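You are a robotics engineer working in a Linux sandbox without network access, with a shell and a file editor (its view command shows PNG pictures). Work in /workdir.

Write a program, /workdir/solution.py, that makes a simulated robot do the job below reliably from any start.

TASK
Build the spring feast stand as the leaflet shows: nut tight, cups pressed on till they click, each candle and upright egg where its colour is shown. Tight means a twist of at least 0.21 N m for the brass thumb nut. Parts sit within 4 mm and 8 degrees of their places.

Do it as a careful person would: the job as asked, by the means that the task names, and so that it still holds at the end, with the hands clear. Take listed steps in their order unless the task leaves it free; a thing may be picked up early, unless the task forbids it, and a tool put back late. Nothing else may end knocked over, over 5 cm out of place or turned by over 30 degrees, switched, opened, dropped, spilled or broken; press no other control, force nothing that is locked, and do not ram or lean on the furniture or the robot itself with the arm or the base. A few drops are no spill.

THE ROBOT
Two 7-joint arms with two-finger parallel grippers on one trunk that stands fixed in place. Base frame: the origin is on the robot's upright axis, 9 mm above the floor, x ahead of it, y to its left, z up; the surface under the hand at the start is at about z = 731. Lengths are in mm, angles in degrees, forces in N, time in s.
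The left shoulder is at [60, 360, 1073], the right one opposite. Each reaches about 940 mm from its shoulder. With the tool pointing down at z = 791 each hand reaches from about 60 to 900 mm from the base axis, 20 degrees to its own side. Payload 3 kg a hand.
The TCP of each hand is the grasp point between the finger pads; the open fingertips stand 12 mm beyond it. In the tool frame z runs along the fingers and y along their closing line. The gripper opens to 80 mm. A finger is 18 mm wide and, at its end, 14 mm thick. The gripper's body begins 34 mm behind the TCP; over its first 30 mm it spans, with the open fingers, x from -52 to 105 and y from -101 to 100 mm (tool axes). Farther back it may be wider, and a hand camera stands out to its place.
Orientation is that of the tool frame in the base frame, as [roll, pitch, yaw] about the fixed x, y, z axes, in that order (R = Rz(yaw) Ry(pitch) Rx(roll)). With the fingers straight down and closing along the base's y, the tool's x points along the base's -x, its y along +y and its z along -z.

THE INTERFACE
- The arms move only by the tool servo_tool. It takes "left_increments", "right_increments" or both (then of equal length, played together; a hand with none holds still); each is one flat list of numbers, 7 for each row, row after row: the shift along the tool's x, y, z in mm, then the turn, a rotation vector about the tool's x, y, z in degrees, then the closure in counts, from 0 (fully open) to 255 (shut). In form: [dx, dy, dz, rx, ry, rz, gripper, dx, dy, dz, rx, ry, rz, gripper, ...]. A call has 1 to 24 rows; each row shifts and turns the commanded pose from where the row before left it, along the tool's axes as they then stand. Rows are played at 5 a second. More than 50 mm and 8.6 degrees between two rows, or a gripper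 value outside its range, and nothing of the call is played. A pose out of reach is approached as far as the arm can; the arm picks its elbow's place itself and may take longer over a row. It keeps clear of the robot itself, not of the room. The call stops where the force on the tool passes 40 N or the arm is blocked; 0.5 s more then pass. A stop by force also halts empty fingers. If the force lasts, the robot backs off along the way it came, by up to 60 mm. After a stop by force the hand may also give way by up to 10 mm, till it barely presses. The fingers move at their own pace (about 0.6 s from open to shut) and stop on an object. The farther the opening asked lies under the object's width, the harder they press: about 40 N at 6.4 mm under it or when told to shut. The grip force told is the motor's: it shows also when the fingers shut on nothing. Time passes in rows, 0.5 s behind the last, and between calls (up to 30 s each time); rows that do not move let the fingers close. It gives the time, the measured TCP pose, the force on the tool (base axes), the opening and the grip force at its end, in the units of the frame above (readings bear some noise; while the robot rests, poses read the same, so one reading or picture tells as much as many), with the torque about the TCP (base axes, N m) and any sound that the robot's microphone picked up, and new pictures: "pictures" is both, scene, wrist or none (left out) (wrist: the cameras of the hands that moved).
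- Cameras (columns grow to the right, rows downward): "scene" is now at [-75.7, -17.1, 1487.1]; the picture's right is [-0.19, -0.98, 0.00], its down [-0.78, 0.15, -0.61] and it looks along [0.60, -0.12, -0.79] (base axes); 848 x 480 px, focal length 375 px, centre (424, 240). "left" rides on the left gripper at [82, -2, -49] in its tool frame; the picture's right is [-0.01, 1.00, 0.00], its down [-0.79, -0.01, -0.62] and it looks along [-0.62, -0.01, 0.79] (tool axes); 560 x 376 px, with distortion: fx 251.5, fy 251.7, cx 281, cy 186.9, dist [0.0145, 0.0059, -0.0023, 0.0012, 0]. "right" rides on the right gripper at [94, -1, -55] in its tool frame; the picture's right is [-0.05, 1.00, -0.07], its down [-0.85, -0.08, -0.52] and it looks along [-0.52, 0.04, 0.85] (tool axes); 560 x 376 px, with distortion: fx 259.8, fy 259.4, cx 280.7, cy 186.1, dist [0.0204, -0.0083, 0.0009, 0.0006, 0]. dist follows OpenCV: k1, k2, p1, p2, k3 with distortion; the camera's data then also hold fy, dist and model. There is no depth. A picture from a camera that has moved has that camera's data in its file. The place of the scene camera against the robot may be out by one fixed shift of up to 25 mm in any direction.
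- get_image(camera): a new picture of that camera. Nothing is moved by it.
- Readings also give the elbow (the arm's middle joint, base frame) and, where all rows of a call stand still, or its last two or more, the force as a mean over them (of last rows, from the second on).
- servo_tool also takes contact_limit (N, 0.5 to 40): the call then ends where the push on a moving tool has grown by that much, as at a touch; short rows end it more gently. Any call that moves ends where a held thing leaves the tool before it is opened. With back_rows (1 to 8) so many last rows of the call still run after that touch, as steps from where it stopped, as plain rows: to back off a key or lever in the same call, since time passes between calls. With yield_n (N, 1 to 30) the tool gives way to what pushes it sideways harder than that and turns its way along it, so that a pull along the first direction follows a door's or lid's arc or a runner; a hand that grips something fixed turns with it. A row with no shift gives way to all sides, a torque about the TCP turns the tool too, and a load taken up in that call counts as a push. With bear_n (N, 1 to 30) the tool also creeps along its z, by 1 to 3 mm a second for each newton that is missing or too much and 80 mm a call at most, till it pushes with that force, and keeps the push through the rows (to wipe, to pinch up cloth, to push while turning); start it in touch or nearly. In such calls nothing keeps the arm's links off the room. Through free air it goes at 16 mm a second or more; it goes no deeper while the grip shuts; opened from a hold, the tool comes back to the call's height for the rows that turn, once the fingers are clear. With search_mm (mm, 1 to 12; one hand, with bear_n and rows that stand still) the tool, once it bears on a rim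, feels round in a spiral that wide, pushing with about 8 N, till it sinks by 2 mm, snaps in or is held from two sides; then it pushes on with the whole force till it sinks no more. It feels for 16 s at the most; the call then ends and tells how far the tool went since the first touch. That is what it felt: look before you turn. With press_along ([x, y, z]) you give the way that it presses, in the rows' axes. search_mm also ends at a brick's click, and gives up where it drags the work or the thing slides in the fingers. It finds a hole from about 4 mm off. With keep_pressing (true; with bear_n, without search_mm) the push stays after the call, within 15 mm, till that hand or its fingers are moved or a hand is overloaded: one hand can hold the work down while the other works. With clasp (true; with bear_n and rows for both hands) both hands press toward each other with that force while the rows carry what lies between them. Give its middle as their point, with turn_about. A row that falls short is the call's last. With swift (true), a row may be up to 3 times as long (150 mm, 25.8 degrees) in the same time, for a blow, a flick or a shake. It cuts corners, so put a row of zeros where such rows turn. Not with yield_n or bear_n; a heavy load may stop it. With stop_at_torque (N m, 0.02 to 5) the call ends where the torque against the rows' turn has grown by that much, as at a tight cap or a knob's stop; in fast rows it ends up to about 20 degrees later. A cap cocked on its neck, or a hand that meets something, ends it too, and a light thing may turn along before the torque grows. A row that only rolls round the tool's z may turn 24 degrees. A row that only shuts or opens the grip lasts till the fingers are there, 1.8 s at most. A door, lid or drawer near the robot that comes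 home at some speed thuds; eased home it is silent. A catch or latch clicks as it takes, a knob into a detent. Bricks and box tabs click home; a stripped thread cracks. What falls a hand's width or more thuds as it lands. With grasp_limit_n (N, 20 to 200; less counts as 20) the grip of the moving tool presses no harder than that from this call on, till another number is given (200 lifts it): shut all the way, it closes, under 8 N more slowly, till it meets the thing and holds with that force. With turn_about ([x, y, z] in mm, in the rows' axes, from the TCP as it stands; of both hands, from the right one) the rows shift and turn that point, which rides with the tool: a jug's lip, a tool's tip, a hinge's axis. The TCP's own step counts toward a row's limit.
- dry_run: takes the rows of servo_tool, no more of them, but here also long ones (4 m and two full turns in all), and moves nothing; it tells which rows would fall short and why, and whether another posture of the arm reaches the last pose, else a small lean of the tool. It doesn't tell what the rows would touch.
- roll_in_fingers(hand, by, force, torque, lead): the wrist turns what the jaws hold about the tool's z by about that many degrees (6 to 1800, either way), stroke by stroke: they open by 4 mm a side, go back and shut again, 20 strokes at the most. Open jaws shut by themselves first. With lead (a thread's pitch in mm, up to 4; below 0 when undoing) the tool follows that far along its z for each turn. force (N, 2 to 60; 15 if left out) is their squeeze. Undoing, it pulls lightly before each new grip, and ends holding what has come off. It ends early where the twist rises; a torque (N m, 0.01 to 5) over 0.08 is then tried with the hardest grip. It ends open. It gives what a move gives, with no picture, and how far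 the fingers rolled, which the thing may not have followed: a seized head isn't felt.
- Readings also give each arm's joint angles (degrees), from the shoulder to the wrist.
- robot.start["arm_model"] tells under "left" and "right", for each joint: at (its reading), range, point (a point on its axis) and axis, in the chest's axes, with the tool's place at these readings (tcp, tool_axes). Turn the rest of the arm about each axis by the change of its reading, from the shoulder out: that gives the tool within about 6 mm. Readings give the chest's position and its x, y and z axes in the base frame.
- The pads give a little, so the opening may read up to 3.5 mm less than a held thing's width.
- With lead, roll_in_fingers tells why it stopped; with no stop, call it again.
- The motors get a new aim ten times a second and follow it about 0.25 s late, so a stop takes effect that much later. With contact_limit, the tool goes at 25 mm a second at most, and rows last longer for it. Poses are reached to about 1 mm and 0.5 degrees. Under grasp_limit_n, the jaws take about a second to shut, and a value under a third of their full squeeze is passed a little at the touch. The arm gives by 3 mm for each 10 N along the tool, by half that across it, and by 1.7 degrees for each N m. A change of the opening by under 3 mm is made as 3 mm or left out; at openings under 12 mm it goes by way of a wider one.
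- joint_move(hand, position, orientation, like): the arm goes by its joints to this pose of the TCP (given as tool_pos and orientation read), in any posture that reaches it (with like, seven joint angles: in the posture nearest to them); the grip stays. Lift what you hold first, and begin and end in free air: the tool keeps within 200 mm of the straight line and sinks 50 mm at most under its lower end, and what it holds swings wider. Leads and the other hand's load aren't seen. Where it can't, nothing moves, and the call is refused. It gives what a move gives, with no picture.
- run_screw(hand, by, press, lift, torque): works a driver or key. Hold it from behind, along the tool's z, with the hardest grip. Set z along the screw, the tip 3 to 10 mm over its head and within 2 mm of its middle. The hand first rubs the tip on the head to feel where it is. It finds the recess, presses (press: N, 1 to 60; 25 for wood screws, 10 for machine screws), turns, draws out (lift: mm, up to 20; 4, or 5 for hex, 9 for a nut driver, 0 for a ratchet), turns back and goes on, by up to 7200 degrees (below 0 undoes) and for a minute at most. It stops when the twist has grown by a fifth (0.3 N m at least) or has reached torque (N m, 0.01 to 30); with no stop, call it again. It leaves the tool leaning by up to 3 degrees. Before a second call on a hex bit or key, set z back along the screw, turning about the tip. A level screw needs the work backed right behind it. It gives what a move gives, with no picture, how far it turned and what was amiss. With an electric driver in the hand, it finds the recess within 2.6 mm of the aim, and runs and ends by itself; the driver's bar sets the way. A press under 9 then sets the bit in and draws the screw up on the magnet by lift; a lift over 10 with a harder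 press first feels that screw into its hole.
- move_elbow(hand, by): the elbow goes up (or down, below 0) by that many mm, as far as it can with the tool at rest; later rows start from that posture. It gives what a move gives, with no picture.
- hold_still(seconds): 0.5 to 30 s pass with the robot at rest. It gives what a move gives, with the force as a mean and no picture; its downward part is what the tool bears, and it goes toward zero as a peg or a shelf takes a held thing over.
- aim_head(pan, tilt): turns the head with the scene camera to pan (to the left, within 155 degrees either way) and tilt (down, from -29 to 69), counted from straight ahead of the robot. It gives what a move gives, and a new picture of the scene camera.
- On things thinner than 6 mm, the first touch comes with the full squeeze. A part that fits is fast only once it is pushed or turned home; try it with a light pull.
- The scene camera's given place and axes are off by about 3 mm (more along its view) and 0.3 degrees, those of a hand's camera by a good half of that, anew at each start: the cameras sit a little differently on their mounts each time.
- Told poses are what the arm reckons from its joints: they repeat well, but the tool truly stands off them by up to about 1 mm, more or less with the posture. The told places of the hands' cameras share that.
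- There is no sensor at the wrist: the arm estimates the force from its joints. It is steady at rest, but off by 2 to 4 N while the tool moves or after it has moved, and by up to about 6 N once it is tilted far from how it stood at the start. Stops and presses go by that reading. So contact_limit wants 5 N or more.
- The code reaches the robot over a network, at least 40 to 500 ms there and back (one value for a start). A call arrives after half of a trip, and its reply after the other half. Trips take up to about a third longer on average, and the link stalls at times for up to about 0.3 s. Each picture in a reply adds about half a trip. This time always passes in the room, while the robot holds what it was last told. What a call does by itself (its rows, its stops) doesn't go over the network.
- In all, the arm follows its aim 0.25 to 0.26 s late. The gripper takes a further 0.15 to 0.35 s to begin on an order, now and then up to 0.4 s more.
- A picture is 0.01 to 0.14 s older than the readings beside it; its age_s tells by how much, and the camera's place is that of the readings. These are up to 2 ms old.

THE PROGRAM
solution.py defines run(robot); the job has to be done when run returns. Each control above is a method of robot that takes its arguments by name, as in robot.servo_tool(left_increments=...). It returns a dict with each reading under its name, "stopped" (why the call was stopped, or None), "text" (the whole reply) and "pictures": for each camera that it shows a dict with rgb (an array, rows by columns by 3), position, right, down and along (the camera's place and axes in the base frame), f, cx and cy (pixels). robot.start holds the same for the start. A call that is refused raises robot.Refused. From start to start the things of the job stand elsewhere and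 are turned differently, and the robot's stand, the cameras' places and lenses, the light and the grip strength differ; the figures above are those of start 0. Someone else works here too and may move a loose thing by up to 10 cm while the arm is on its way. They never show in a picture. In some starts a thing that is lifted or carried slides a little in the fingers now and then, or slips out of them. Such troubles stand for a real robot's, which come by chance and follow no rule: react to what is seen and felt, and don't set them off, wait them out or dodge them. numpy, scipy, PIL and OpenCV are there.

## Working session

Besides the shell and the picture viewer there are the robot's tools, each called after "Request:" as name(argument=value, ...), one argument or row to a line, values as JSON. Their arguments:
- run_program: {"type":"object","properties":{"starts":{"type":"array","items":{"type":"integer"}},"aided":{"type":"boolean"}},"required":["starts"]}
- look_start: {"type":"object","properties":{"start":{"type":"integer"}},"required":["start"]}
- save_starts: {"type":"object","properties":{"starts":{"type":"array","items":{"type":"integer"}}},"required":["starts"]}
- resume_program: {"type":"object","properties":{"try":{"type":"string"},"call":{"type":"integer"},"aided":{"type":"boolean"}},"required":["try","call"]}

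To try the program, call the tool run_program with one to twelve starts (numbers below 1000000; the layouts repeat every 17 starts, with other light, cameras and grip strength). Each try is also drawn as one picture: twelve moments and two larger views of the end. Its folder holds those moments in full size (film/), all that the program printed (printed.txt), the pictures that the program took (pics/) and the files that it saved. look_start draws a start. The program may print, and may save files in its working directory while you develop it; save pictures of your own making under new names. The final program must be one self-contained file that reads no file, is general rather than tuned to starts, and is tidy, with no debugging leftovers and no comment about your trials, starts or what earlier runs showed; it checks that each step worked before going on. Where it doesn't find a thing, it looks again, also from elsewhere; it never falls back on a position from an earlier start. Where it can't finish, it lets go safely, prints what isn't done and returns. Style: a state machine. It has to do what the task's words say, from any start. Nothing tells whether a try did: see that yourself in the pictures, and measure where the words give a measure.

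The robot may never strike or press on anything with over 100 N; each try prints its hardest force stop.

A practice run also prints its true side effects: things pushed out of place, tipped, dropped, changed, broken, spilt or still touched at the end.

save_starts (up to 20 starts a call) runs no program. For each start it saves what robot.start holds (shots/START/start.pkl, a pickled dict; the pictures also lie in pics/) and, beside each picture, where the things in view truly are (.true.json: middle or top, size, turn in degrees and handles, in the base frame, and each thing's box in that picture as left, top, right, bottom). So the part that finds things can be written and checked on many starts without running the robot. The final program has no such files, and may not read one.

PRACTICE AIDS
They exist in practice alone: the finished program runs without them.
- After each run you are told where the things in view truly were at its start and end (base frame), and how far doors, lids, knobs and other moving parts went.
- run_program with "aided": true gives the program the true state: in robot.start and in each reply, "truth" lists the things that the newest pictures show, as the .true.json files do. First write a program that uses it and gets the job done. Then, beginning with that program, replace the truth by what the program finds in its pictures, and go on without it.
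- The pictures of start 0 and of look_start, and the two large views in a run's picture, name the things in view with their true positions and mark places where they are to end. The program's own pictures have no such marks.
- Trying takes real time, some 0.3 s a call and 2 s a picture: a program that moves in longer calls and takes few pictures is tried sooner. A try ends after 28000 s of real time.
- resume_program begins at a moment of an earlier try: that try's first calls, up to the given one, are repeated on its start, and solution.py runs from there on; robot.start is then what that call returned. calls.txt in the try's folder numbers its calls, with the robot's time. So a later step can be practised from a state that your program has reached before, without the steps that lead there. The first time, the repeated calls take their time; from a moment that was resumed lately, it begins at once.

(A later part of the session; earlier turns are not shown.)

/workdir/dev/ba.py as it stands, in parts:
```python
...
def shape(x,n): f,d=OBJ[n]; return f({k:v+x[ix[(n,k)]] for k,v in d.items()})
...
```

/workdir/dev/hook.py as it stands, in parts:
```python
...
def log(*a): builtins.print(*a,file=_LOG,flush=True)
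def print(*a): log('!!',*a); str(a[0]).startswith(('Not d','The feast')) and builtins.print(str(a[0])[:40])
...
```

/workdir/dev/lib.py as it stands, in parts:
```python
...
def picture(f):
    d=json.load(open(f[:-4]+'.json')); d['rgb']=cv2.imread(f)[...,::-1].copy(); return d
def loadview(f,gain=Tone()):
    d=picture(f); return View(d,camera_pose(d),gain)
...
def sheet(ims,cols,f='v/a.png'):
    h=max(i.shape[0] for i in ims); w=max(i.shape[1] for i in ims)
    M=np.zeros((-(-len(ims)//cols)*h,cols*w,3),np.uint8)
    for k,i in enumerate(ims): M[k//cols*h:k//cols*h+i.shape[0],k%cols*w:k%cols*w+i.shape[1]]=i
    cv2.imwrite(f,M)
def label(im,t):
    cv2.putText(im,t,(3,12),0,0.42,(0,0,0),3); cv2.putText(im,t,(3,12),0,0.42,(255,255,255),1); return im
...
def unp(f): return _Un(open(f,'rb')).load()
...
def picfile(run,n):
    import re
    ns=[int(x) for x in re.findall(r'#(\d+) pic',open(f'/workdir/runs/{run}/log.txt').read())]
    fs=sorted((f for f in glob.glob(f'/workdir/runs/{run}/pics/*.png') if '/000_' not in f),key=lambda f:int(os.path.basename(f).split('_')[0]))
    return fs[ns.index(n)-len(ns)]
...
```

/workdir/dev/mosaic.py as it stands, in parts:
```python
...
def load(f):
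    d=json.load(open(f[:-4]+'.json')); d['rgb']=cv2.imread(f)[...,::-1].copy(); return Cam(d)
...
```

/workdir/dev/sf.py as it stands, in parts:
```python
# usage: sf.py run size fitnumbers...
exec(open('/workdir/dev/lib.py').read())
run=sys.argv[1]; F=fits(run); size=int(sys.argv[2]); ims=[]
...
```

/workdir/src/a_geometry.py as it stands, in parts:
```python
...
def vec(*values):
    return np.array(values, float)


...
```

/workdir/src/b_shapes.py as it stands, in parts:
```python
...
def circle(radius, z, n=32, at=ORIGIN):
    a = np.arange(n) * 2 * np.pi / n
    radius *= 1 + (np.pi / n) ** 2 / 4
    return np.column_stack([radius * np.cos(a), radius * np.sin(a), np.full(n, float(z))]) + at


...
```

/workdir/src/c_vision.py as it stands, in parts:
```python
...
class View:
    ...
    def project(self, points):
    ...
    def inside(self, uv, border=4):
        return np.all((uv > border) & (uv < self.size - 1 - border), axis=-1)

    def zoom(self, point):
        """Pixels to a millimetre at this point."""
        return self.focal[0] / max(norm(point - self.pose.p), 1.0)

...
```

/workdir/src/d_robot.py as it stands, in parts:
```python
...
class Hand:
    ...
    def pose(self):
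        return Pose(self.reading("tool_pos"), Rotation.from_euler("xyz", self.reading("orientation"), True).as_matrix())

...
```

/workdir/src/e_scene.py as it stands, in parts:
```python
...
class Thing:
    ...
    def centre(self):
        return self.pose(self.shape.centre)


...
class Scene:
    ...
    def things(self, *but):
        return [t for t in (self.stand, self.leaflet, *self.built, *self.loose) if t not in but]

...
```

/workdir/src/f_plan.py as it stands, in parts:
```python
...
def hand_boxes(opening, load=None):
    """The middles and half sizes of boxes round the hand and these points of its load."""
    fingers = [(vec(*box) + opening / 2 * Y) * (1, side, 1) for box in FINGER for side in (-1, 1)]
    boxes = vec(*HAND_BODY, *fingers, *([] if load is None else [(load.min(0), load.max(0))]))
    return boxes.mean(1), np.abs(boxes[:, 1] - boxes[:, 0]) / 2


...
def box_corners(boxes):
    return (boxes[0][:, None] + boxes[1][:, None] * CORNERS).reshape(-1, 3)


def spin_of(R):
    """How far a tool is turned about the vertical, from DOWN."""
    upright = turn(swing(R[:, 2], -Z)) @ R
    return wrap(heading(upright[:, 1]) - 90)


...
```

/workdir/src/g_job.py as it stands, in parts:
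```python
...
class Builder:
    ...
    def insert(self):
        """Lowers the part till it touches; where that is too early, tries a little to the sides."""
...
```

```bash
cd /workdir && ps -o pid,cmd -p 4878 | cut -c1-200; kill 4878; cat dev/hook.py; cat dev/lib.py; cat mk; cat dev/x3.py
```

```text
  PID CMD
 4878 bash /dev/fd/3


# ================= dev instrumentation
import pickle, time, traceback, builtins
np.set_printoptions(precision=1,suppress=True,linewidth=200)
_LOG=open('log.txt','w'); _N=[0]; _T0=time.time(); _TR={}; _PICS=[]
def log(*a): builtins.print(*a,file=_LOG,flush=True)
def print(*a): log('!!',*a); str(a[0]).startswith(('Not d','The feast')) and builtins.print(str(a[0])[:40])
def P_(p): return '(%.1f %.1f %.1f)'%tuple(p)
class _Robot:
    def __init__(s,r): s.r=r; s.start=r.start; s.Refused=r.Refused
    def __getattr__(s,name):
        def f(**k):
            _N[0]+=1; r=getattr(s.r,name)(**k); h=k.get('hand') or k.get('camera') or ('left' if 'left_increments' in k else 'right')
            if name=='get_image':
                log('   #%d pic'%_N[0]); r['pictures'][h]['n']=_N[0]; _TR['now']=r.get('truth') or []
            elif name!='dry_run':
                ex={a[:25]:str(b)[:50] for a,b in r.items() if 'allow' not in a and not a.startswith(('left_','right_','chest','head','stopped in')) and a not in('text','pictures','truth','time_s') and b is not None}
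                log('   #%d'%_N[0],h[0],name[:5],len(k.get(h+'_increments',()))//7,*[f'{a[:6]}={b}' for a,b in k.items() if 'incre' not in a and a not in('hand','turn_about')],P_(r[h+'_tool_pos']),'F(%.0f %.0f %.0f)'%tuple(r[h+'_wrist_force']),'M',r[h+'_moment'][2],'w',r[h+'_gripper_width'],'j3 %.0f j7 %.0f'%(r[h+'_joint angles'][2],r[h+'_joint angles'][6]),ex or '')
            return r
        return f
_vi=View.__init__
def _vinit(s,picture,*a,**k): _vi(s,picture,*a,**k); s.n=picture.get('n')
View.__init__=_vinit
View.__getstate__=lambda s:{**{k:v for k,v in s.__dict__.items() if k not in('raw','rgb','hsv','covered','darkness')},'maps':{}}
Shape.__getstate__=lambda s:{k:v for k,v in s.__dict__.items() if k not in('cloud',)}
Solid.__getstate__=lambda s:{k:v for k,v in s.__dict__.items() if k not in('hull','planes')}
Hand.__getstate__=Builder.__getstate__=lambda s:{k:({a:b for a,b in v.items() if a not in('pictures','rgb')} if k in('readings','lens') else v) for k,v in s.__dict__.items() if k!='robot'}
class _Pk(pickle.Pickler):
    def persistent_id(s,o): return o.__name__ if isinstance(o,type) and globals().get(o.__name__) is o and o.__module__==Pose.__module__ else None
class _Un(pickle.Unpickler):
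    def persistent_load(s,n): return globals()[n]
_fs=fit_shape; _FITS=[]; _QUIET=[0]
def fit_shape(shape,pose,views,others=(),*a,**k):
    f=_fs(shape,pose,views,others,*a,**k)
    if not _QUIET[0]:
        F=k.get('frame') or Pose(); _FITS.append((shape,pose,[__import__('copy').copy(v) for v in views],[tuple(o) for o in others],a,k,f))
        for v in _FITS[-1][2]: v.in_front=list(v.in_front)
        _slim()
        log('  fit%d r%.0f'%(len(_FITS)-1,shape.radius),[v.n for v in views],'d',P_((f.pose.p-pose.p)@F.R),'rot',P_(turn_vector(f.pose.R@pose.R.T)@F.R),'sup %.2f len %.0f'%(f.support,f.length))
    return f
def _quiet(cls,name):
    o=getattr(cls,name)
    def f(*a,**k):
        _QUIET[0]+=1
        try: return o(*a,**k)
        finally: _QUIET[0]-=1
    setattr(cls,name,f)
for _n in('__init__','detect','review'): _quiet(Scene,_n)
for _n in('measure_hold','sight'): _quiet(Builder,_n)
def _keep(t,views,others):
    _FITS.append((t.shape,t.pose,[__import__('copy').copy(v) for v in views],[tuple(o) for o in others],(),{},Fit(t.pose,t.quality,0))); _FITS[-1][5].update(kind=t.kind,colour=t.colour,truth=_TR.get('now'))
    for v in _FITS[-1][2]: v.in_front=list(v.in_front)[:1]
    _slim(); return len(_FITS)-1
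def _slim():
    for v in _FITS[-1][2]: v.__dict__=v.__getstate__()
_mh=Builder.measure_hold; _sg=Builder.sight; _rf=refit; _Q=[]
def refit(*a,**k):
    t=_rf(*a,**k); _Q.append(t); del _Q[:-12]; return t
def _mh2(s,view):
    h=s.hand; T=h.pose; e0=_true(h.load,T.R); k=_keep(h.load,[s.gripped,view],s.scene.things()); old=h.hold; r=_mh(s,view); h.load.pose=T@h.hold
    log('  hold',h.load,'fit%d'%k,'prior',e0,*(['SLID',P_(h.hold(h.load.shape.centre)-old(h.load.shape.centre)),'r%.1f'%turn_vector(h.hold.R@old.R.T)[1],'now',_true(h.load,T.R)] if r else [])); return r
def _sg2(s,seat,views):
    t,ok=_sg(s,seat,views); I=seat.ideal(s.scene.stand); log('  sight',seat,'fit%d'%_keep(t,views,s.scene.things(seat.thing)),ok,'q%.2f off'%t.quality,P_(seat.pose(s.scene.stand).local(t.pose.p)),'ideal',P_(I.local(t.pose.p)),'tilt %.1f'%t.pose.tilt,_true(t)); _FITS[-1][5].update(place=seat.pose(s.scene.stand),released=seat.thing.pose); return t,ok
Builder.measure_hold=_mh2; Builder.sight=_sg2
def _true(t,R=np.eye(3)):
    m=[x for x in _TR.get('now',()) if t.kind in x['name'].replace('candle arm','arm').replace('candle cup','cup').replace('walnut','') and (t.colour or '') in x['name']]
    if not m: return ''
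    x=min(m,key=lambda x:norm(x['centre']-t.centre)); return 'err'+P_((t.centre-x['centre'])@R)+' tilt %.0f/%d dyaw %.0f'%(t.pose.tilt,x['tilt'],wrap(t.pose.yaw-x['yaw'],SYMMETRY.get(t.kind,1)))
def _wrap(name):
    o=getattr(Builder,name)
    def f(s):
        if name in('choose','align','recover','inspect','press','tighten'):
            with open(f'state{_N[0]:04d}_{name}.pkl','wb') as fh: _Pk(fh).dump(s)
        if globals().get('STOP') and STOP(s,name): return State.END
        log(name.upper(),s.seat or '','#%d t%.0f'%(_N[0],time.time()-_T0)); r=o(s)
        if name in('plan',): t=s.thing; log('  =',t,P_(t.centre),'tilt %.1f q %.2f'%(t.pose.tilt,t.quality),_true(t),'| cost %.0f lean %.0f spin %.0f'%(s.option.cost,180-s.option.tool.tilt,spin_of(s.option.tool.R)) if s.option else '')
        if name=='read_leaflet': log('  stand',P_(s.scene.stand.pose.p),'yaw %.1f scale %.4f'%(s.scene.stand.pose.yaw,s.scene.scale),[x.colour for x in s.seats if x.colour],len(s.scene.loose))
        return r
    setattr(Builder,name,f)
for _s in State:
    if _s is not State.END: _wrap(_s.name.lower())
_ntw=Builder.nut_twist
def _ntw2(s):
    r=_ntw(s); log('  twist %.2f'%r,'grip',s.hand.reading('gripper_force')); return r
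Builder.nut_twist=_ntw2
def run(robot):
    R=_Robot(robot)
    try:
        if globals().get('RESUME'):
            import re,json,glob,os
            B=_Un(open(RESUME,'rb')).load(); B.robot=R; rd=dict(robot.start); d=os.path.dirname(RESUME); n,name=re.search(r'state(\d+)_(\w+)\.pkl',RESUME).groups(); _N[0]=int(n)
            for h in B.hands:
                f=sorted(glob.glob('/workdir/runs/*_'+d.split('_')[-1]+f'/pics/000_{h.name}.png'))[0]; h.lens=json.load(open(f[:-4]+'.json')); h.lens['rgb']=cv2.imread(f); h.robot=R; h.readings=rd
            B.run(State[name.upper()])
        else:
            if robot.start.get('truth'):
                try: R.aim_head(pan=150,tilt=0)
                except robot.Refused as e: log('!! aim_head',e); _N[0]-=1
            Builder(R).run()
    except Exception: log(traceback.format_exc()); builtins.print(traceback.format_exc()[-500:])
    finally:
        with open('fits.pkl','wb') as fh: _Pk(fh).dump(_FITS)
"""exec all of src/ into this namespace + offline helpers"""
import glob, json, pickle, sys, time, os
for _f in sorted(glob.glob('/workdir/src/*.py')): exec(compile(open(_f).read(),_f,'exec'))
np.set_printoptions(precision=2,suppress=True,linewidth=200)
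def picture(f):
    d=json.load(open(f[:-4]+'.json')); d['rgb']=cv2.imread(f)[...,::-1].copy(); return d
def loadview(f,gain=Tone()):
    d=picture(f); return View(d,camera_pose(d),gain)
def overlay(view,things,others=(),size=300,full=False):
    """crop around things with expected edges drawn (green found / red not); flipped upright"""
    uv=np.vstack([view.project(p(s.vertices)) for s,p in things]).clip(0,view.size)
    c=(uv.min(0)+uv.max(0))/2; h=max((uv.max(0)-uv.min(0)).max()*0.65,15)
    W=H=size
    if full: c=view.size/2; h=c[0]; H=int(size*view.size[1]/view.size[0])
    k=size/(2*h); M=np.array([[-k,0,W/2+k*c[0]],[0,-k,H/2+k*c[1]]])
    im=cv2.warpAffine(np.clip(view.raw*np.float32(view.tone.gain),0,255).astype(np.uint8)[...,::-1],M,(W,H),flags=cv2.INTER_CUBIC)
    for s,p in things:
        P,n,col=expected_edges(view,s,p,[o for o in others if tuple(o)[1] is not p])
        if not len(P): continue
        u=view.project(P); off,cl=find_edges(view,u,n,col,2)
        for q,o,c_ in zip(u@M[:,:2].T+M[:,2],off,cl):
            x,y=int(round(q[0])),int(round(q[1]))
            if 0<=x<W and 0<=y<H: im[y:y+1+(k>3),x:x+1+(k>3)]=(0,255,0) if abs(o)<1 and c_>0.3 else (255,0,255)
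    return im
def sheet(ims,cols,f='v/a.png'):
    h=max(i.shape[0] for i in ims); w=max(i.shape[1] for i in ims)
    M=np.zeros((-(-len(ims)//cols)*h,cols*w,3),np.uint8)
    for k,i in enumerate(ims): M[k//cols*h:k//cols*h+i.shape[0],k%cols*w:k%cols*w+i.shape[1]]=i
    cv2.imwrite(f,M)
def label(im,t):
    cv2.putText(im,t,(3,12),0,0.42,(0,0,0),3); cv2.putText(im,t,(3,12),0,0.42,(255,255,255),1); return im
def survey(n):
    """hands, [(hand,view)], truth for a stored survey"""
    f=sorted(glob.glob(f'/workdir/runs/*_start{n}/survey.pkl'))
    if f: st,pics,truth=pickle.load(open(f[-1],'rb'))
    else:
        st=pickle.load(open(f'/workdir/shots/{n}/start.pkl','rb')); truth=pickle.load(open(f'/workdir/runs/004_start{n}/truth.pkl','rb'))
        pics=[(h,picture(g)) for h in('left','right') for g in sorted(glob.glob(f'/workdir/runs/004_start{n}/pics/*{h}.png'))[1:]]
    H={h:Hand(h,None,st) for h in('left','right')}
    for h in H.values(): h.calibrate([p for k,p in pics if k==h.name]); h.tone=measure_tone([h.view(p) for k,p in pics if k==h.name])
    return H,[H[k].view(p) for k,p in pics],truth
class _Un(pickle.Unpickler):
    def persistent_load(s,n): return globals()[n]
def unp(f): return _Un(open(f,'rb')).load()
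def revive(v,run):
    v.raw=cv2.imread(picfile(run,v.n))[...,::-1].copy(); return v
def picfile(run,n):
    import re
    ns=[int(x) for x in re.findall(r'#(\d+) pic',open(f'/workdir/runs/{run}/log.txt').read())]
    fs=sorted((f for f in glob.glob(f'/workdir/runs/{run}/pics/*.png') if '/000_' not in f),key=lambda f:int(os.path.basename(f).split('_')[0]))
    return fs[ns.index(n)-len(ns)]
def fits(run):
    F=unp(f'/workdir/runs/{run}/fits.pkl')
    for f in F:
        for v in f[2]:
            if v.n: revive(v,run)
    return F
def runview(run,n,B):
    f=picfile(run,n); p=picture(f); h=[h for h in B.hands if h.name in f][0]
    tool=camera_pose(p)@h.told_mount.inverse; v=View(p,tool@h.mount,h.tone); v.n=n; return v
#!/bin/bash
# ./mk final | ./mk [extra python line]
cd /workdir
if [ "$1" = final ]; then cat src/*.py > solution.py; else cat src/*.py dev/hook.py > solution.py; echo "$1" >> solution.py; fi
python3 -m py_compile solution.py
MOST_OFF,MOST_LEAN=7,16
_vf=Builder.verify
def _vf2(s):
    seat=s.seat; r=_vf(s)
    if seat.kind=='egg' and seat.thing:
        views=s.observe(seat.thing.pose(seat.thing.shape.core[:12]),[seat.thing]); s.track_stand(views); s.sight(seat,views)
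    return r
Builder.verify=_vf2
```

```bash
cd /workdir && ls runs/020_start26 | head -5; ls runs/020_start26/*.png runs/020_start26/*.txt; sed -n 364,376p runs/020_start26/log.txt | cut -c1-200
```

```text
calls.txt
film
film.png
fits.pkl
log.txt
runs/020_start26/calls.txt
runs/020_start26/film.png
runs/020_start26/log.txt
runs/020_start26/printed.txt
   #235 pic
  fit53 r129 [235] d (-0.4 -0.4 0.0) rot (-0.0 0.0 0.0) sup 0.70 len 1814
  sight arm fit54 True q0.59 off (-0.0 -1.2 0.2) ideal (-0.0 -1.2 0.2) tilt 1.7 err(-0.4 -1.1 -0.2) tilt 2/3 dyaw 1
CHOOSE arm #235 t657
LOCATE arm #235 t657
   #236 l servo 9 (668.9 111.6 894.7) F(-0 0 1) M -0.13 w 14.4 j3 -0 j7 41 
   #237 pic
   #238 l servo 10 (720.6 89.7 894.7) F(1 1 1) M 0.01 w 14.4 j3 34 j7 -34 
   #239 pic
PLAN arm #239 t667
   #240 l move_ 0 by=300 (720.5 89.4 895.1) F(0 0 0) M -0.15 w 14.4 j3 14 j7 -49 {'left hand out of reach, a': 'row 1'}
!! plan (arm): there is no room to take the part
RECOVER arm #240 t672
```

```bash
cd /workdir && cat > dev/pv.py <<'E'
"""pv.py SIZE COLS run:n[:crop] ... -> v/a.png (upright)"""
import sys; sys.path.insert(0,'/workdir/dev')
from lib import *
size,cols=int(sys.argv[1]),int(sys.argv[2]); ims=[]
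for a in sys.argv[3:]:
    r,n,*c=a.split(':'); r=r.replace('s','_start') if '_' not in r else r
    im=cv2.imread(picfile(r,int(n)))[::-1,::-1]
    if c: x0,y0,x1,y1=map(int,c[0].split(',')); im=im[y0:y1,x0:x1]
    ims.append(label(cv2.resize(im,None,fx=size/im.shape[1],fy=size/im.shape[1],interpolation=cv2.INTER_CUBIC),a))
sheet(ims,cols)
E
sed -n 708,722p runs/020_start25/log.txt | cut -c1-160; sed -n 168,190p runs/020_start31/log.txt | cut -c1-160; grep -n pic runs/020_start28/log.txt | tail -3
```

```text
   #463 r servo 6 (458.7 -144.2 918.9) F(1 -0 -0) M -0.02 w 29.2 j3 -22 j7 8 
VERIFY cup #463 t1408
   #464 pic
  fit91 r138 [464] d (-0.1 -0.0 -0.0) rot (-0.0 -0.0 -0.1) sup 0.63 len 962
  sight cup fit92 True q0.79 off (0.5 -0.4 0.0) ideal (1.0 3.6 -2.5) tilt 5.6 
CHOOSE cup #464 t1409
LOCATE cup #464 t1409
   #465 r servo 8 (414.5 -152.1 879.6) F(1 -1 0) M 0.06 w 29.2 j3 -18 j7 12 
   #466 pic
   #467 r servo 7 (470.4 -248.3 880.0) F(2 0 -0) M -0.08 w 29.2 j3 -88 j7 -30 
   #468 pic
PLAN cup #468 t1416
   #469 r move_ 0 by=300 (470.2 -248.6 879.9) F(2 -0 -0) M -0.03 w 29.2 j3 -88 j7 -30 {'right hand out of reach, ': 'row 1'}
!! plan (cup): there is no room to take the part
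RECOVER cup #469 t1421
   #111 pic
   #112 r servo 5 (757.3 -246.5 893.6) F(-1 0 -0) M 0.03 w 46.9 j3 37 j7 -4 
   #113 pic
PLAN blue egg #113 t287
   #114 r move_ 0 by=300 (757.2 -246.1 893.9) F(-1 -0 0) M 0.01 w 46.9 j3 24 j7 -16 {'right hand out of reach, ': 'row 1'}
  = blue egg (724.8 -199.1 767.4) tilt 0.0 q 0.85 err(-0.2 -1.1 0.4) tilt 0/0 dyaw -0 | cost 8 lean 0 spin -16
PICK blue egg #114 t289
   #115 r servo 1 (757.4 -246.6 893.6) F(-1 -0 0) M 0.1 w 54.8 j3 24 j7 -16 
   #116 r servo 12 (725.1 -198.8 819.3) F(0 0 1) M -0.08 w 54.8 j3 7 j7 34 
   #117 pic
  fit24 r25 [117] d (0.3 1.0 -0.0) rot (-0.0 0.0 -0.0) sup 0.01 len 372
!! pick (blue egg): the part is not where it was
RECOVER blue egg #117 t293
   #118 r servo 1 (725.4 -199.6 819.5) F(1 -0 1) M 0.0 w 54.8 j3 7 j7 34 
   #119 r servo 5 (724.9 -200.0 849.3) F(1 -0 -0) M -0.16 w 54.8 j3 8 j7 34 
CHOOSE blue egg #119 t296
LOCATE blue egg #119 t296
   #120 r servo 7 (731.0 -257.7 893.0) F(-0 0 -0) M 0.05 w 54.8 j3 6 j7 22 
   #121 pic
   #122 r servo 5 (730.9 -147.5 892.8) F(0 -0 0) M 0.0 w 54.8 j3 3 j7 33 
   #123 pic
!! locate (blue egg): the part is not where it was
RECOVER blue egg #123 t303
395:   #223 pic
400:   #224 pic
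405:   #225 pic
```

```bash
cd /workdir && python3 dev/pv.py 460 3 020s26:237 020s25:466 020s25:468 020s31:113 020s31:117 020s31:123; grep -E "^(SEARCH|LOCATE|PLAN|PICK|SET_|ALIGN|RECOV|  =|!!|  hold)" runs/020_start31/log.txt | sed -n 22,70p | cut -c1-170
```

```text
  = blue egg (724.8 -199.1 767.4) tilt 0.0 q 0.85 err(-0.2 -1.1 0.4) tilt 0/0 dyaw -0 | cost 8 lean 0 spin -16
PICK blue egg #114 t289
!! pick (blue egg): the part is not where it was
RECOVER blue egg #117 t293
LOCATE blue egg #119 t296
!! locate (blue egg): the part is not where it was
RECOVER blue egg #123 t303
LOCATE blue egg #125 t305
PLAN blue egg #129 t312
  = blue egg (732.3 -246.9 761.9) tilt 99.8 q 0.92 err(-0.7 -0.9 0.9) tilt 100/99 dyaw -0 | cost 110 lean 10 spin -84
PICK blue egg #130 t320
SET_ASIDE blue egg #137 t340
  hold blue egg fit26 prior err(0.3 -0.8 -1.3) tilt 100/99 dyaw 0
LOCATE blue egg #142 t358
PLAN blue egg #147 t368
  = blue egg (489.9 -448.2 761.9) tilt 100.3 q 0.88 err(-1.1 -1.2 0.9) tilt 100/99 dyaw -0 | cost 108 lean 10 spin -1
PICK blue egg #147 t373
SET_ASIDE blue egg #155 t393
  hold blue egg fit28 prior err(1.5 -0.8 -0.3) tilt 100/99 dyaw 0
LOCATE blue egg #160 t407
PLAN blue egg #165 t418
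  = blue egg (491.7 -446.6 762.0) tilt 100.4 q 0.87 err(-1.3 -0.6 1.0) tilt 100/99 dyaw -0 | cost 108 lean 10 spin 6
PICK blue egg #166 t423
SET_ASIDE blue egg #174 t443
  hold blue egg fit30 prior err(2.4 -0.0 -0.8) tilt 100/99 dyaw 0
LOCATE blue egg #179 t457
PLAN blue egg #184 t467
  = blue egg (492.1 -452.4 761.6) tilt 100.2 q 0.85 err(-1.9 -0.4 0.6) tilt 100/99 dyaw 0 | cost 108 lean 10 spin 2
PICK blue egg #185 t473
SET_ASIDE blue egg #193 t493
  hold blue egg fit32 prior err(2.2 -0.7 -0.9) tilt 100/99 dyaw 0
LOCATE blue egg #198 t507
PLAN blue egg #203 t518
  = blue egg (491.8 -455.2 761.8) tilt 100.1 q 0.88 err(-1.2 -1.2 0.8) tilt 100/99 dyaw 0 | cost 108 lean 10 spin 3
PICK blue egg #204 t526
SET_ASIDE blue egg #212 t547
  hold blue egg fit34 prior err(1.4 -0.2 -0.5) tilt 100/99 dyaw -0
LOCATE blue egg #217 t560
PLAN blue egg #221 t567
  = blue egg (490.5 -455.2 759.4) tilt 72.4 q 0.48 err(-2.5 -1.2 -1.6) tilt 72/99 dyaw -0 | cost 124 lean 18 spin -5
PICK blue egg #222 t576
SET_ASIDE blue egg #230 t599
  hold blue egg fit36 prior err(1.3 -1.2 2.3) tilt 72/99 dyaw 0
LOCATE blue egg #236 t624
PLAN blue egg #240 t633
  = blue egg (487.4 -446.9 761.7) tilt 81.5 q 0.86 err(-0.6 -0.9 -0.3) tilt 81/82 dyaw -0 | cost 118 lean 9 spin -21
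PICK blue egg #241 t648
SET_ASIDE blue egg #248 t671
  hold blue egg fit38 prior err(0.1 -1.2 -0.3) tilt 82/82 dyaw 0
```

View /workdir/v/a.png

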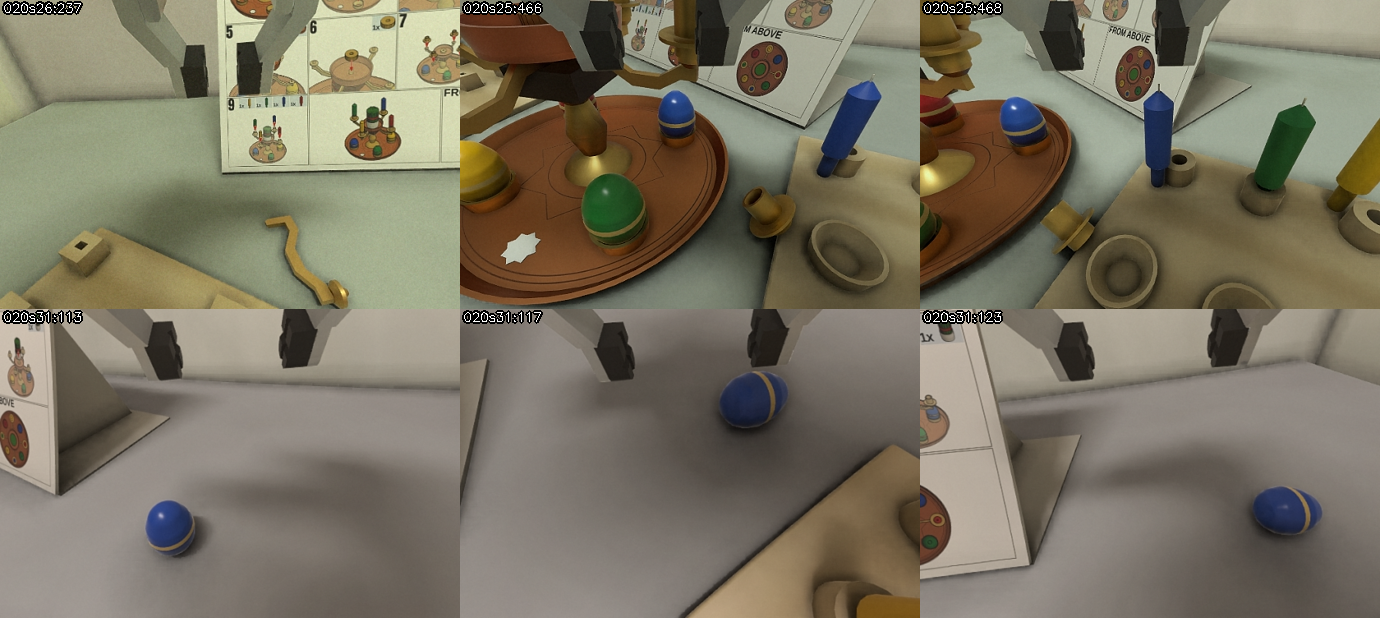

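Request:
save_starts(
  starts=[25,26,28,31,42,43,45,48,59,60,62,65,18,19,22,33,35,36,39,50],
)

```text
shots/25: start.pkl, pics/000_scene.true.json, pics/000_right.true.json, pics/000_left.true.json
shots/26: start.pkl, pics/000_scene.true.json, pics/000_right.true.json, pics/000_left.true.json
shots/28: start.pkl, pics/000_scene.true.json, pics/000_right.true.json, pics/000_left.true.json
shots/31: start.pkl, pics/000_scene.true.json, pics/000_right.true.json, pics/000_left.true.json
shots/42: start.pkl, pics/000_scene.true.json, pics/000_right.true.json, pics/000_left.true.json
shots/43: start.pkl, pics/000_scene.true.json, pics/000_right.true.json, pics/000_left.true.json
shots/45: start.pkl, pics/000_scene.true.json, pics/000_right.true.json, pics/000_left.true.json
shots/48: start.pkl, pics/000_scene.true.json, pics/000_right.true.json, pics/000_left.true.json
shots/59: start.pkl, pics/000_scene.true.json, pics/000_right.true.json, pics/000_left.true.json
shots/60: start.pkl, pics/000_scene.true.json, pics/000_right.true.json, pics/000_left.true.json
shots/62: start.pkl, pics/000_scene.true.json, pics/000_right.true.json, pics/000_left.true.json
shots/65: start.pkl, pics/000_scene.true.json, pics/000_right.true.json, pics/000_left.true.json
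shots/18: start.pkl, pics/000_scene.true.json, pics/000_right.true.json, pics/000_left.true.json
shots/19: start.pkl, pics/000_scene.true.json, pics/000_right.true.json, pics/000_left.true.json
shots/22: start.pkl, pics/000_scene.true.json, pics/000_right.true.json, pics/000_left.true.json
shots/33: start.pkl, pics/000_scene.true.json, pics/000_right.true.json, pics/000_left.true.json
shots/35: start.pkl, pics/000_scene.true.json, pics/000_right.true.json, pics/000_left.true.json
shots/36: start.pkl, pics/000_scene.true.json, pics/000_right.true.json, pics/000_left.true.json
shots/39: start.pkl, pics/000_scene.true.json, pics/000_right.true.json, pics/000_left.true.json
shots/50: start.pkl, pics/000_scene.true.json, pics/000_right.true.json, pics/000_left.true.json
```

```bash
cd /workdir && cat > dev/lying.py <<'E'
import json,glob,os
for n in sorted((int(os.path.basename(d)) for d in glob.glob('/workdir/shots/*') if os.path.basename(d).isdigit()),key=lambda n:(n%17,n)):
    T={}
    for f in glob.glob(f'/workdir/shots/{n}/**/*.true.json',recursive=True):
        d=json.load(open(f)); d=d if isinstance(d,list) else d.get('things')
        for x in d: T[(x['name'],round(x['centre'][0]))]=x
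    print(n%17,n,len(T),[(x['name'][-10:],x['tilt'],[round(v) for v in x['centre']]) for x in T.values() if x.get('tilt',0)>(30 if 'arm' in x['name'] else 4)])
E
python3 dev/lying.py
```

```text
0 0 16 []
0 17 16 []
1 1 16 [(' wheat pot', 91, [632, 127, 761])]
1 18 16 [(' wheat pot', 91, [632, 127, 761])]
1 35 16 [(' wheat pot', 91, [632, 126, 761])]
2 2 16 [(' wheat pot', 91, [800, 403, 758])]
2 19 16 [(' wheat pot', 91, [800, 403, 758])]
2 36 16 [(' wheat pot', 91, [799, 404, 758])]
3 3 16 []
4 4 16 []
5 5 16 [(' wheat pot', 91, [849, 528, 770])]
5 22 16 [(' wheat pot', 91, [849, 528, 770])]
5 39 16 [(' wheat pot', 91, [849, 528, 770])]
6 6 16 []
7 7 16 []
8 8 16 []
8 25 16 []
8 42 16 []
8 59 16 []
9 9 16 [('candle arm', 90, [674, 57, 745])]
9 26 16 [('candle arm', 90, [674, 57, 745])]
9 43 16 [('candle arm', 90, [674, 57, 745])]
9 60 16 [('candle arm', 90, [674, 57, 745])]
10 10 16 []
11 11 16 []
11 28 16 []
11 45 16 []
11 62 16 []
12 12 16 []
13 13 16 []
14 14 16 []
14 31 16 []
14 48 16 []
14 65 16 []
15 15 16 []
16 16 16 [('wooden egg', 99, [720, -174, 749])]
16 33 16 [('wooden egg', 99, [720, -174, 749])]
16 50 16 [('wooden egg', 99, [720, -175, 749])]
```

```bash
cd /workdir && cat src/a_geometry.py | sed -n 14,109p | grep -E "^(def|class|    def|[A-Z])" ; sed -n 95,242p src/b_shapes.py
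```

```text
X, Y, Z = np.eye(3)
ORIGIN = np.zeros(3)
def vec(*values):
def unit(v):
def turn(axis, degrees=1.0):
def turn_vector(R):
def angle(a, b):
def swing(a, b):
def heading(v):
def wrap(degrees, period=360):
def flat(v):
def ramp(x, zero, one):
class Pose:
    def __init__(self, p=ORIGIN, R=np.eye(3)):
    def __call__(self, points):
    def __matmul__(self, other):
    def inverse(self):
    def tilt(self):
    def yaw(self):
    def local(self, points):
    def shifted(self, by):
    def turned(self, R, about):
def level(p, yaw=0.0):
DOWN = np.diag([-1.0, 1.0, -1.0])

    def __init__(self, outline, marks=(), bulk=None, spacing=3.0):
        self.outline, self.marks, self.bulk, self.spacing = outline, marks, bulk or outline, spacing
        self.vertices = np.vstack([s.vertices for s in self.bulk])
        self.centre = (self.vertices.min(0) + self.vertices.max(0)) / 2
        self.radius = norm(self.vertices - self.centre, axis=1).max()

    def scaled(self, scale):
        outline, bulk = ([Solid(s.vertices * scale, s.colour) for s in solids]
                         for solids in (self.outline, self.bulk))
        marks = [Mark(m.points * scale, m.facing, m.colour) for m in self.marks]
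        return Shape(outline, marks, bulk, self.spacing)

    @cached_property
    def cloud(self):
        return np.vstack([s.surface(self.spacing) for s in self.bulk])

    @cached_property
    def core(self):
        """A few points spread through the coloured parts, a little under their surface."""
        points = np.vstack([s.centre + 0.75 * (s.surface(self.spacing) - s.centre)
                            for s in self.outline if s.colour != "white"])
        return points[np.random.default_rng(0).permutation(len(points))[:60]]

    @cached_property
    def colours(self):
        return sorted({s.colour for s in self.outline} - {"white"})

    def contains(self, points, margin=0.0):
        return np.any([(points @ s.planes[:, :3].T + s.planes[:, 3]).max(-1) < margin for s in self.bulk], axis=0)


# Nominal sizes; the whole set shares one scale, which is measured on the stand.
TRAY_RADIUS, TRAY_RIM, TRAY_FLOOR = 124.1, 14.4, 4.0
RING_CIRCLE, RING_TOP, EGG_SEAT = 84.7, 16.4, 5.3
STAR_CIRCLE = 90.0
FLANGE_TOP, ROD_TOP, ROD_RADIUS = 82.4, 129.6, 3.8
HUB_HALF, HUB_HEIGHT, SOCKET_CIRCLE = 25.5, 20.0, 17.1
ARM_THICKNESS, ARM_TOP, TENON_LENGTH, ARM_REACH, DISC_TOP, PEG_TOP = 5.0, 9.0, 18.0, 76.2, 12.4, 18.3
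DISH_HEIGHT, DISH_FLOOR, DISH_RADIUS = 27.7, 14.8, 46.2
NUT_HEIGHT, NUT_BOSS, NUT_RADIUS = 13.4, 3.6, 14.0
CUP_HEIGHT, CUP_FLOOR, CUP_RADIUS = 29.9, 10.0, 9.8
POT_HEIGHT, POT_RADIUS = 86.8, 26.2
CANDLE_HEIGHT, CANDLE_RADIUS = 84.0, 9.8
EGG_HEIGHT, EGG_RADIUS, EGG_WAIST = 51.7, 19.2, 23.0
QUARTERS = [turn(Z, 90 * k) for k in range(4)]
RING_PLACES = [turn(Z, 45 + 90 * k) @ (RING_CIRCLE * X) for k in range(4)]
COLOURS = ("red", "green", "blue", "yellow")


def post_shape():
    return Shape([lathe([(12.5, 73), (16.7, 78.3), (16.7, FLANGE_TOP)], "brass"),
                  block(-5.9, 5.9, -5.9, 5.9, FLANGE_TOP, 99, "brass"),
                  lathe([(ROD_RADIUS, 99), (ROD_RADIUS, ROD_TOP)], "brass", 16)])


def stand_shape():
    """The stand's x axis points from the white star through the post."""
    post = post_shape().outline
    stem = [lathe([(31, TRAY_FLOOR), (10, 19)], "brass", 16), lathe([(10, 19), (16, 43), (9, 73)], "brass", 16)]
    tray = [lathe([(121, 0), (TRAY_RADIUS, TRAY_RIM - 1), (TRAY_RADIUS, TRAY_RIM)], "copper", 96)]
    bulk = [lathe([(121, 0), (121, TRAY_FLOOR)], "copper")] + post + stem
    bulk += wall([(117, TRAY_FLOOR), (121, 0), (TRAY_RADIUS, TRAY_RIM), (121, TRAY_RIM)], "copper", 32)
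    marks = [patch(circle(10.5, TRAY_FLOOR, 16, -STAR_CIRCLE * X), "white")]
    for at in RING_PLACES:
        bulk += wall([(11, TRAY_FLOOR), (14, TRAY_FLOOR), (20.2, RING_TOP), (17.7, RING_TOP)], "brass", 10, at)
        marks += [patch(circle(20.2, RING_TOP, 32, at), "light"), patch(circle(17.7, RING_TOP, 32, at), "dark")]
    return Shape(tray + post, marks, bulk, 5.0)


def egg_shape(colour):
    profile = [(4.8, 0.2), (9.2, 2.8), (13.05, 6.4), (16, 11), (17.85, 16.4), (18.5, 22.2), (18.05, 28.4),
               (16.8, 34.3), (14.75, 39.7), (12.05, 44.3), (8.85, 47.9), (5.3, 50.5), (1.7, EGG_HEIGHT)]
    return Shape([lathe(profile, colour, 24)], band((19.6, 24.2), (19.2, 28.2), "light"))


def hub_shape():
    holes = [rectangle(-6.4, 6.4, -6.4, 6.4, 0)]
    holes += [rectangle(SOCKET_CIRCLE - 4.2, SOCKET_CIRCLE + 4.2, -2.9, 2.9, 0) @ R.T for R in QUARTERS]
    marks = [patch(hole + HUB_HEIGHT * Z, "dark") for hole in holes] + [patch(hole, "dark", -Z) for hole in holes]
    return Shape([block(-HUB_HALF, HUB_HALF, -HUB_HALF, HUB_HALF, 0, HUB_HEIGHT, "walnut")], marks)


def arm_shape():
    """The origin is where the tenon leaves the hub; x runs out to the peg."""
    upper = [(-4.05, ARM_TOP), (15.8, ARM_TOP), (35.2, -3.55), (54.9, -3.55), (69.3, 5.1), (80.3, 5.1)]
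    lower = [(-4.05, 0), (15.6, 0), (35.2, -12.5), (55, -12.5), (69.8, -3.5), (80.3, -3.5)]
    bar = [prism(upper[i:i + 2] + lower[i:i + 2], ARM_THICKNESS, "brass") for i in range(5)]
    tenon = [(side * x, z) for x, z in ((4.05, 0), (4.05, 2.5 - TENON_LENGTH), (2.75, -TENON_LENGTH)) for side in (-1, 1)]
    at = ARM_REACH * X
    head = [lathe([(4, 3.7), (8.7, 9.1), (8.7, DISC_TOP)], "brass", 24, at),
            lathe([(3.1, DISC_TOP), (3.1, PEG_TOP - 2), (1.8, PEG_TOP)], "brass", 12, at)]
    return Shape(bar + [prism(tenon, ARM_THICKNESS, "brass")] + head)


def dish_shape():
    boss = lathe([(11, 0), (11, 12)], "copper", 16)
    bulk = [boss, lathe([(43, 11), (43, DISH_FLOOR - 0.5)], "copper")]
    bulk += wall([(40.5, DISH_FLOOR), (43, 11), (DISH_RADIUS, DISH_HEIGHT), (43.2, DISH_HEIGHT)], "copper", 20)
    marks = [patch(circle(4.1, DISH_FLOOR, 16), "dark"), patch(circle(43.2, DISH_HEIGHT, 48), "dark")]
    return Shape([boss, lathe([(43, 11), (DISH_RADIUS, DISH_HEIGHT)], "copper", 48)], marks, bulk)


def nut_shape():
    marks = [patch(circle(4.25, NUT_HEIGHT, 16), "dark"), patch(circle(4.25, 0, 16), "dark", -Z)]
    return Shape([lathe([(NUT_RADIUS, NUT_BOSS), (NUT_RADIUS, NUT_HEIGHT)], "brass"),
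                  lathe([(8, 0), (8, NUT_BOSS)], "brass", 16)], marks)


def cup_shape():
    return Shape([lathe([(CUP_RADIUS, 0), (CUP_RADIUS, CUP_HEIGHT)], "brass"),
                  lathe([(CUP_RADIUS, 7.5), (18.55, 10), (18.55, 11.4)], "brass")],
                 [patch(circle(7.5, CUP_HEIGHT), "dark")])


def pot_shape():
    return Shape([lathe([(24.7, 0), (27, 18), (27.5, 37.5)], "white"),
                  lathe([(POT_RADIUS, 37.5), (POT_RADIUS, 53.5)], "green"),
                  lathe([(POT_RADIUS, 53.5), (POT_RADIUS, 66.5)], "red"),
                  lathe([(POT_RADIUS, 66.5), (POT_RADIUS, POT_HEIGHT)], "green")],
                 band((POT_RADIUS, 53.5), (POT_RADIUS, 66.5), "red"))


def candle_shape(colour):
    return Shape([lathe([(4.7, 0), (5.9, 1.5), (5.9, 21.9)], colour, 24),
                  lathe([(5.9, 21.9), (CANDLE_RADIUS, 25.9), (CANDLE_RADIUS, 76.5), (1.5, CANDLE_HEIGHT)], colour, 24)])


BUILDERS = {"stand": stand_shape, "post": post_shape, "egg": egg_shape, "hub": hub_shape, "arm": arm_shape,
            "dish": dish_shape, "nut": nut_shape, "cup": cup_shape, "pot": pot_shape, "candle": candle_shape}


@lru_cache(maxsize=None)
def shape_of(kind, colour=None, scale=1.0):
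    return (BUILDERS[kind](colour) if colour else BUILDERS[kind]()).scaled(scale)


@lru_cache(maxsize=None)
def fingers_shape(opening):
    """The palm and both fingers in the tool's frame."""
    solids = [block(-21, 21, -102, 102, -45, -33, "finger")]
    for side in (-1, 1):
        for section, half in (([(0, 12), (14, 12), (14, -6.5), (0, -6.5)], 9),
                              ([(8, -6.5), (14, -6.5), (26, -27), (26, -36), (8, -36)], 10.5)):
            solids.append(Solid([(x, side * (opening / 2 + y), z) for y, z in section for x in (-half, half)], "finger"))
    return Shape(solids)
```

```bash
cd /workdir && cat >> dev/lib.py <<'E'
def state(run,n):
    run=run.replace('s','_start') if '_' not in run else run
    fs=[f for f in sorted(glob.glob(f'/workdir/runs/{run}/state*.pkl')) if int(os.path.basename(f)[5:9])>=n]
    B=unp(fs[0]); B.file=fs[0]; rd=B.hands[0].readings
    for h in B.hands:
        f=sorted(glob.glob('/workdir/runs/*_'+run.split('_')[-1]+f'/pics/000_{h.name}.png'))[0]; h.lens=picture(f); h.readings=rd
    return B
def topmap(scene,c,half=250,size=500,extra=()):
    im=np.full((size,size,3),255,np.uint8); k=size/2/half
    P=np.vstack([scene.fittings]+[p(s.cloud) for s,p in scene.things()]); P=P[np.argsort(P[:,2])]
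    col=cv2.applyColorMap(np.uint8(np.clip((P[:,2]-scene.z)*2,0,255))[:,None],cv2.COLORMAP_JET)[:,0]
    for Q,C in [(P,col)]+[(e,np.zeros((len(e),3),int)) for e in extra]:
        for p,q in zip(Q,C): cv2.circle(im,(int(size/2-(p[1]-c[1])*k),int(size/2-(p[0]-c[0])*k)),1,[int(x) for x in q],-1)
    return im
E
cat > /tmp/a.py <<'E'
import sys; sys.path.insert(0,'/workdir/dev')
from lib import *
ims=[]
B=state('020s25',20); print([(t.centre.round(),round(t.pose.tilt)) for t in B.scene.loose if t.kind=='cup'])
B=state('020s25',469); t=B.thing; print(t,t.centre,t.pose.tilt,t.pose.R[:,2],t.quality,B.scene.z); ims.append(topmap(B.scene,t.centre))
B=state('020s28',215); print(B.file,B.hand.name,B.hand.pose.p,B.hand.joints,spin_of(B.hand.pose.R),B.hand.pose.tilt); ims.append(topmap(B.scene,B.hand.pose.p,extra=[B.hand.pose(box_corners(hand_boxes(5)))]))
print(B.hand.linkage.limits.T)
sheet(ims,2)
E
python3 /tmp/a.py; sed -n 320,338p runs/020_start28/log.txt | cut -c1-150
```

```text
[(array([ 390., -555.,  761.]), 0), (array([ 451., -221.,  767.]), 0), (array([264., -65., 757.]), 0), (array([ 708., -457.,  758.]), 0)]
cup [ 448.23 -208.48  760.62] 105.62020529809872 [ 0.58  0.77 -0.27] 0.45332689751471994 743.7723017412728
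/workdir/runs/020_start28/state0215_recover.pkl left [397.6 236.6 826.4] [ -21.2    4.    40.8  160.8   31.4   19.4 -121.6] -111.1220802253384 167.39843846593692
[[-164.  -99. -164.    6. -164.  -33. -209.]
 [ 164.   99.  164.  174.  164.  179.  119.]]
   #203 pic
PLAN arm #203 t481
   #204 l move_ 0 by=300 (421.2 193.5 871.7) F(1 -0 -2) M 0.0 w 15.3 j3 65 j7 -12 {'left hand out of reach, a': 'row 1'}
  = arm (410.1 268.2 763.1) tilt 0.6 q 0.89 err(-0.9 -0.8 0.1) tilt 1/0 dyaw 0 | cost 39 lean 13 spin -111
PICK arm #204 t483
   #205 l servo 1 (421.2 193.5 871.7) F(1 -0 -2) M 0.01 w 23.3 j3 65 j7 -12 
   #206 l servo 15 (401.6 246.1 823.6) F(1 -1 -0) M 0.02 w 23.3 j3 38 j7 -124 
   #207 pic
  fit49 r48 [207] d (0.4 0.4 -0.3) rot (0.5 -0.1 0.2) sup 0.96 len 564
   #208 l servo 20 contac=9.0 (397.6 237.2 776.0) F(-0 2 -1) M 0.01 w 23.3 j3 34 j7 -119 
   #209 l servo 1 grasp_=200 (397.7 237.2 776.1) F(0 2 -1) M 0.0 w 4.3 j3 33 j7 -118 
   #210 pic
   #211 l servo 8 (397.6 236.6 826.4) F(0 -1 -1) M -0.14 w 4.3 j3 41 j7 -122 
ALIGN arm #211 t498
!! align (arm): there is no room to put the part down
RECOVER arm #211 t498
ALIGN arm #211 t498
!! align (arm): there is no room to put the part down
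RECOVER arm #211 t498
```

View /workdir/v/a.png

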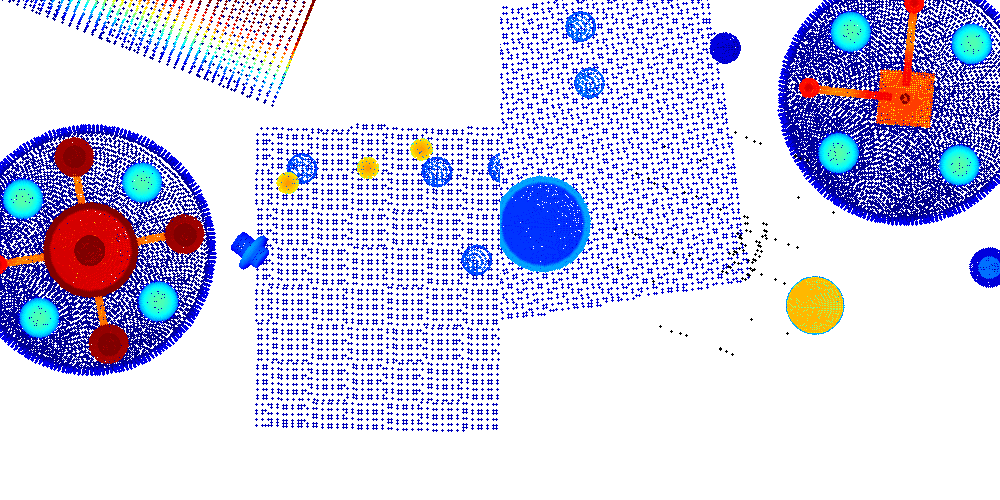

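```bash
cd /workdir && cat > dev/watch.py <<'E'
"""watch.py run x y z half [n0 n1] : crops of all pictures showing that point"""
import sys,re; sys.path.insert(0,'/workdir/dev')
from lib import *
run=sys.argv[1].replace('s','_start'); c=vec(*map(float,sys.argv[2:5])); half=float(sys.argv[5]); lo,hi=(map(int,sys.argv[6:8])) if len(sys.argv)>6 else (0,1e9)
ims=[]
for n in [int(x) for x in re.findall(r'#(\d+) pic',open(f'/workdir/runs/{run}/log.txt').read())]:
    if not lo<=n<=hi: continue
    v=loadview(picfile(run,n)); uv=v.project(c[None])[0]; h=half*v.zoom(c)
    if v.inside(uv[None])[0] and v.zoom(c)>0.7:
        k=55/h; ims.append(label(cv2.warpAffine(v.raw[...,::-1].copy(),np.array([[-k,0,55+k*uv[0]],[0,-k,55+k*uv[1]]]),(110,110),flags=cv2.INTER_CUBIC),str(n)))
sheet(ims[:36],12)
E
python3 dev/watch.py 020s25 451 -221 767 50 0 470; grep -n "stopped" runs/020_start25/log.txt | grep -v "contac=6.5" | cut -c1-260 | head -5
```

```text
(no output)
```

View /workdir/v/a.png

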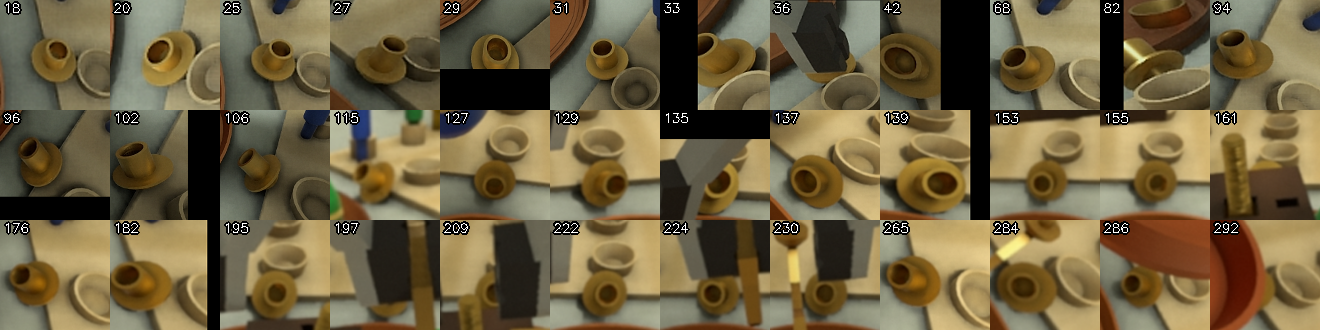

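```bash
cd /workdir && python3 dev/watch.py 020s25 451 -221 767 50 293 600; grep -E "^(LOCATE|PICK|ALIGN|PRESS|TIGHT)" runs/020_start25/log.txt | awk '{printf "%s %s %s; ",$1,$2,$(NF-1)}' | tail -c 700
```

```text
E arm #209; PICK arm #213; ALIGN arm #220; LOCATE arm #230; PICK arm #235; ALIGN arm #242; ALIGN arm #242; LOCATE arm #248; PICK arm #253; ALIGN arm #261; LOCATE dish #271; PICK dish #275; ALIGN dish #282; LOCATE nut #292; PICK nut #296; ALIGN nut #303; TIGHTEN nut #310; LOCATE cup #385; PICK cup #391; ALIGN cup #398; PRESS cup #405; LOCATE cup #413; PICK cup #418; ALIGN cup #425; PRESS cup #432; LOCATE cup #439; PICK cup #443; ALIGN cup #450; PRESS cup #457; LOCATE cup #464; LOCATE cup #471; LOCATE cup #478; LOCATE cup #484; LOCATE cup #491; LOCATE cup #498; LOCATE cup #505; LOCATE cup #512; LOCATE cup #518; LOCATE cup #524; LOCATE cup #531; LOCATE cup #538; LOCATE cup #545; PICK cup #550; 
```

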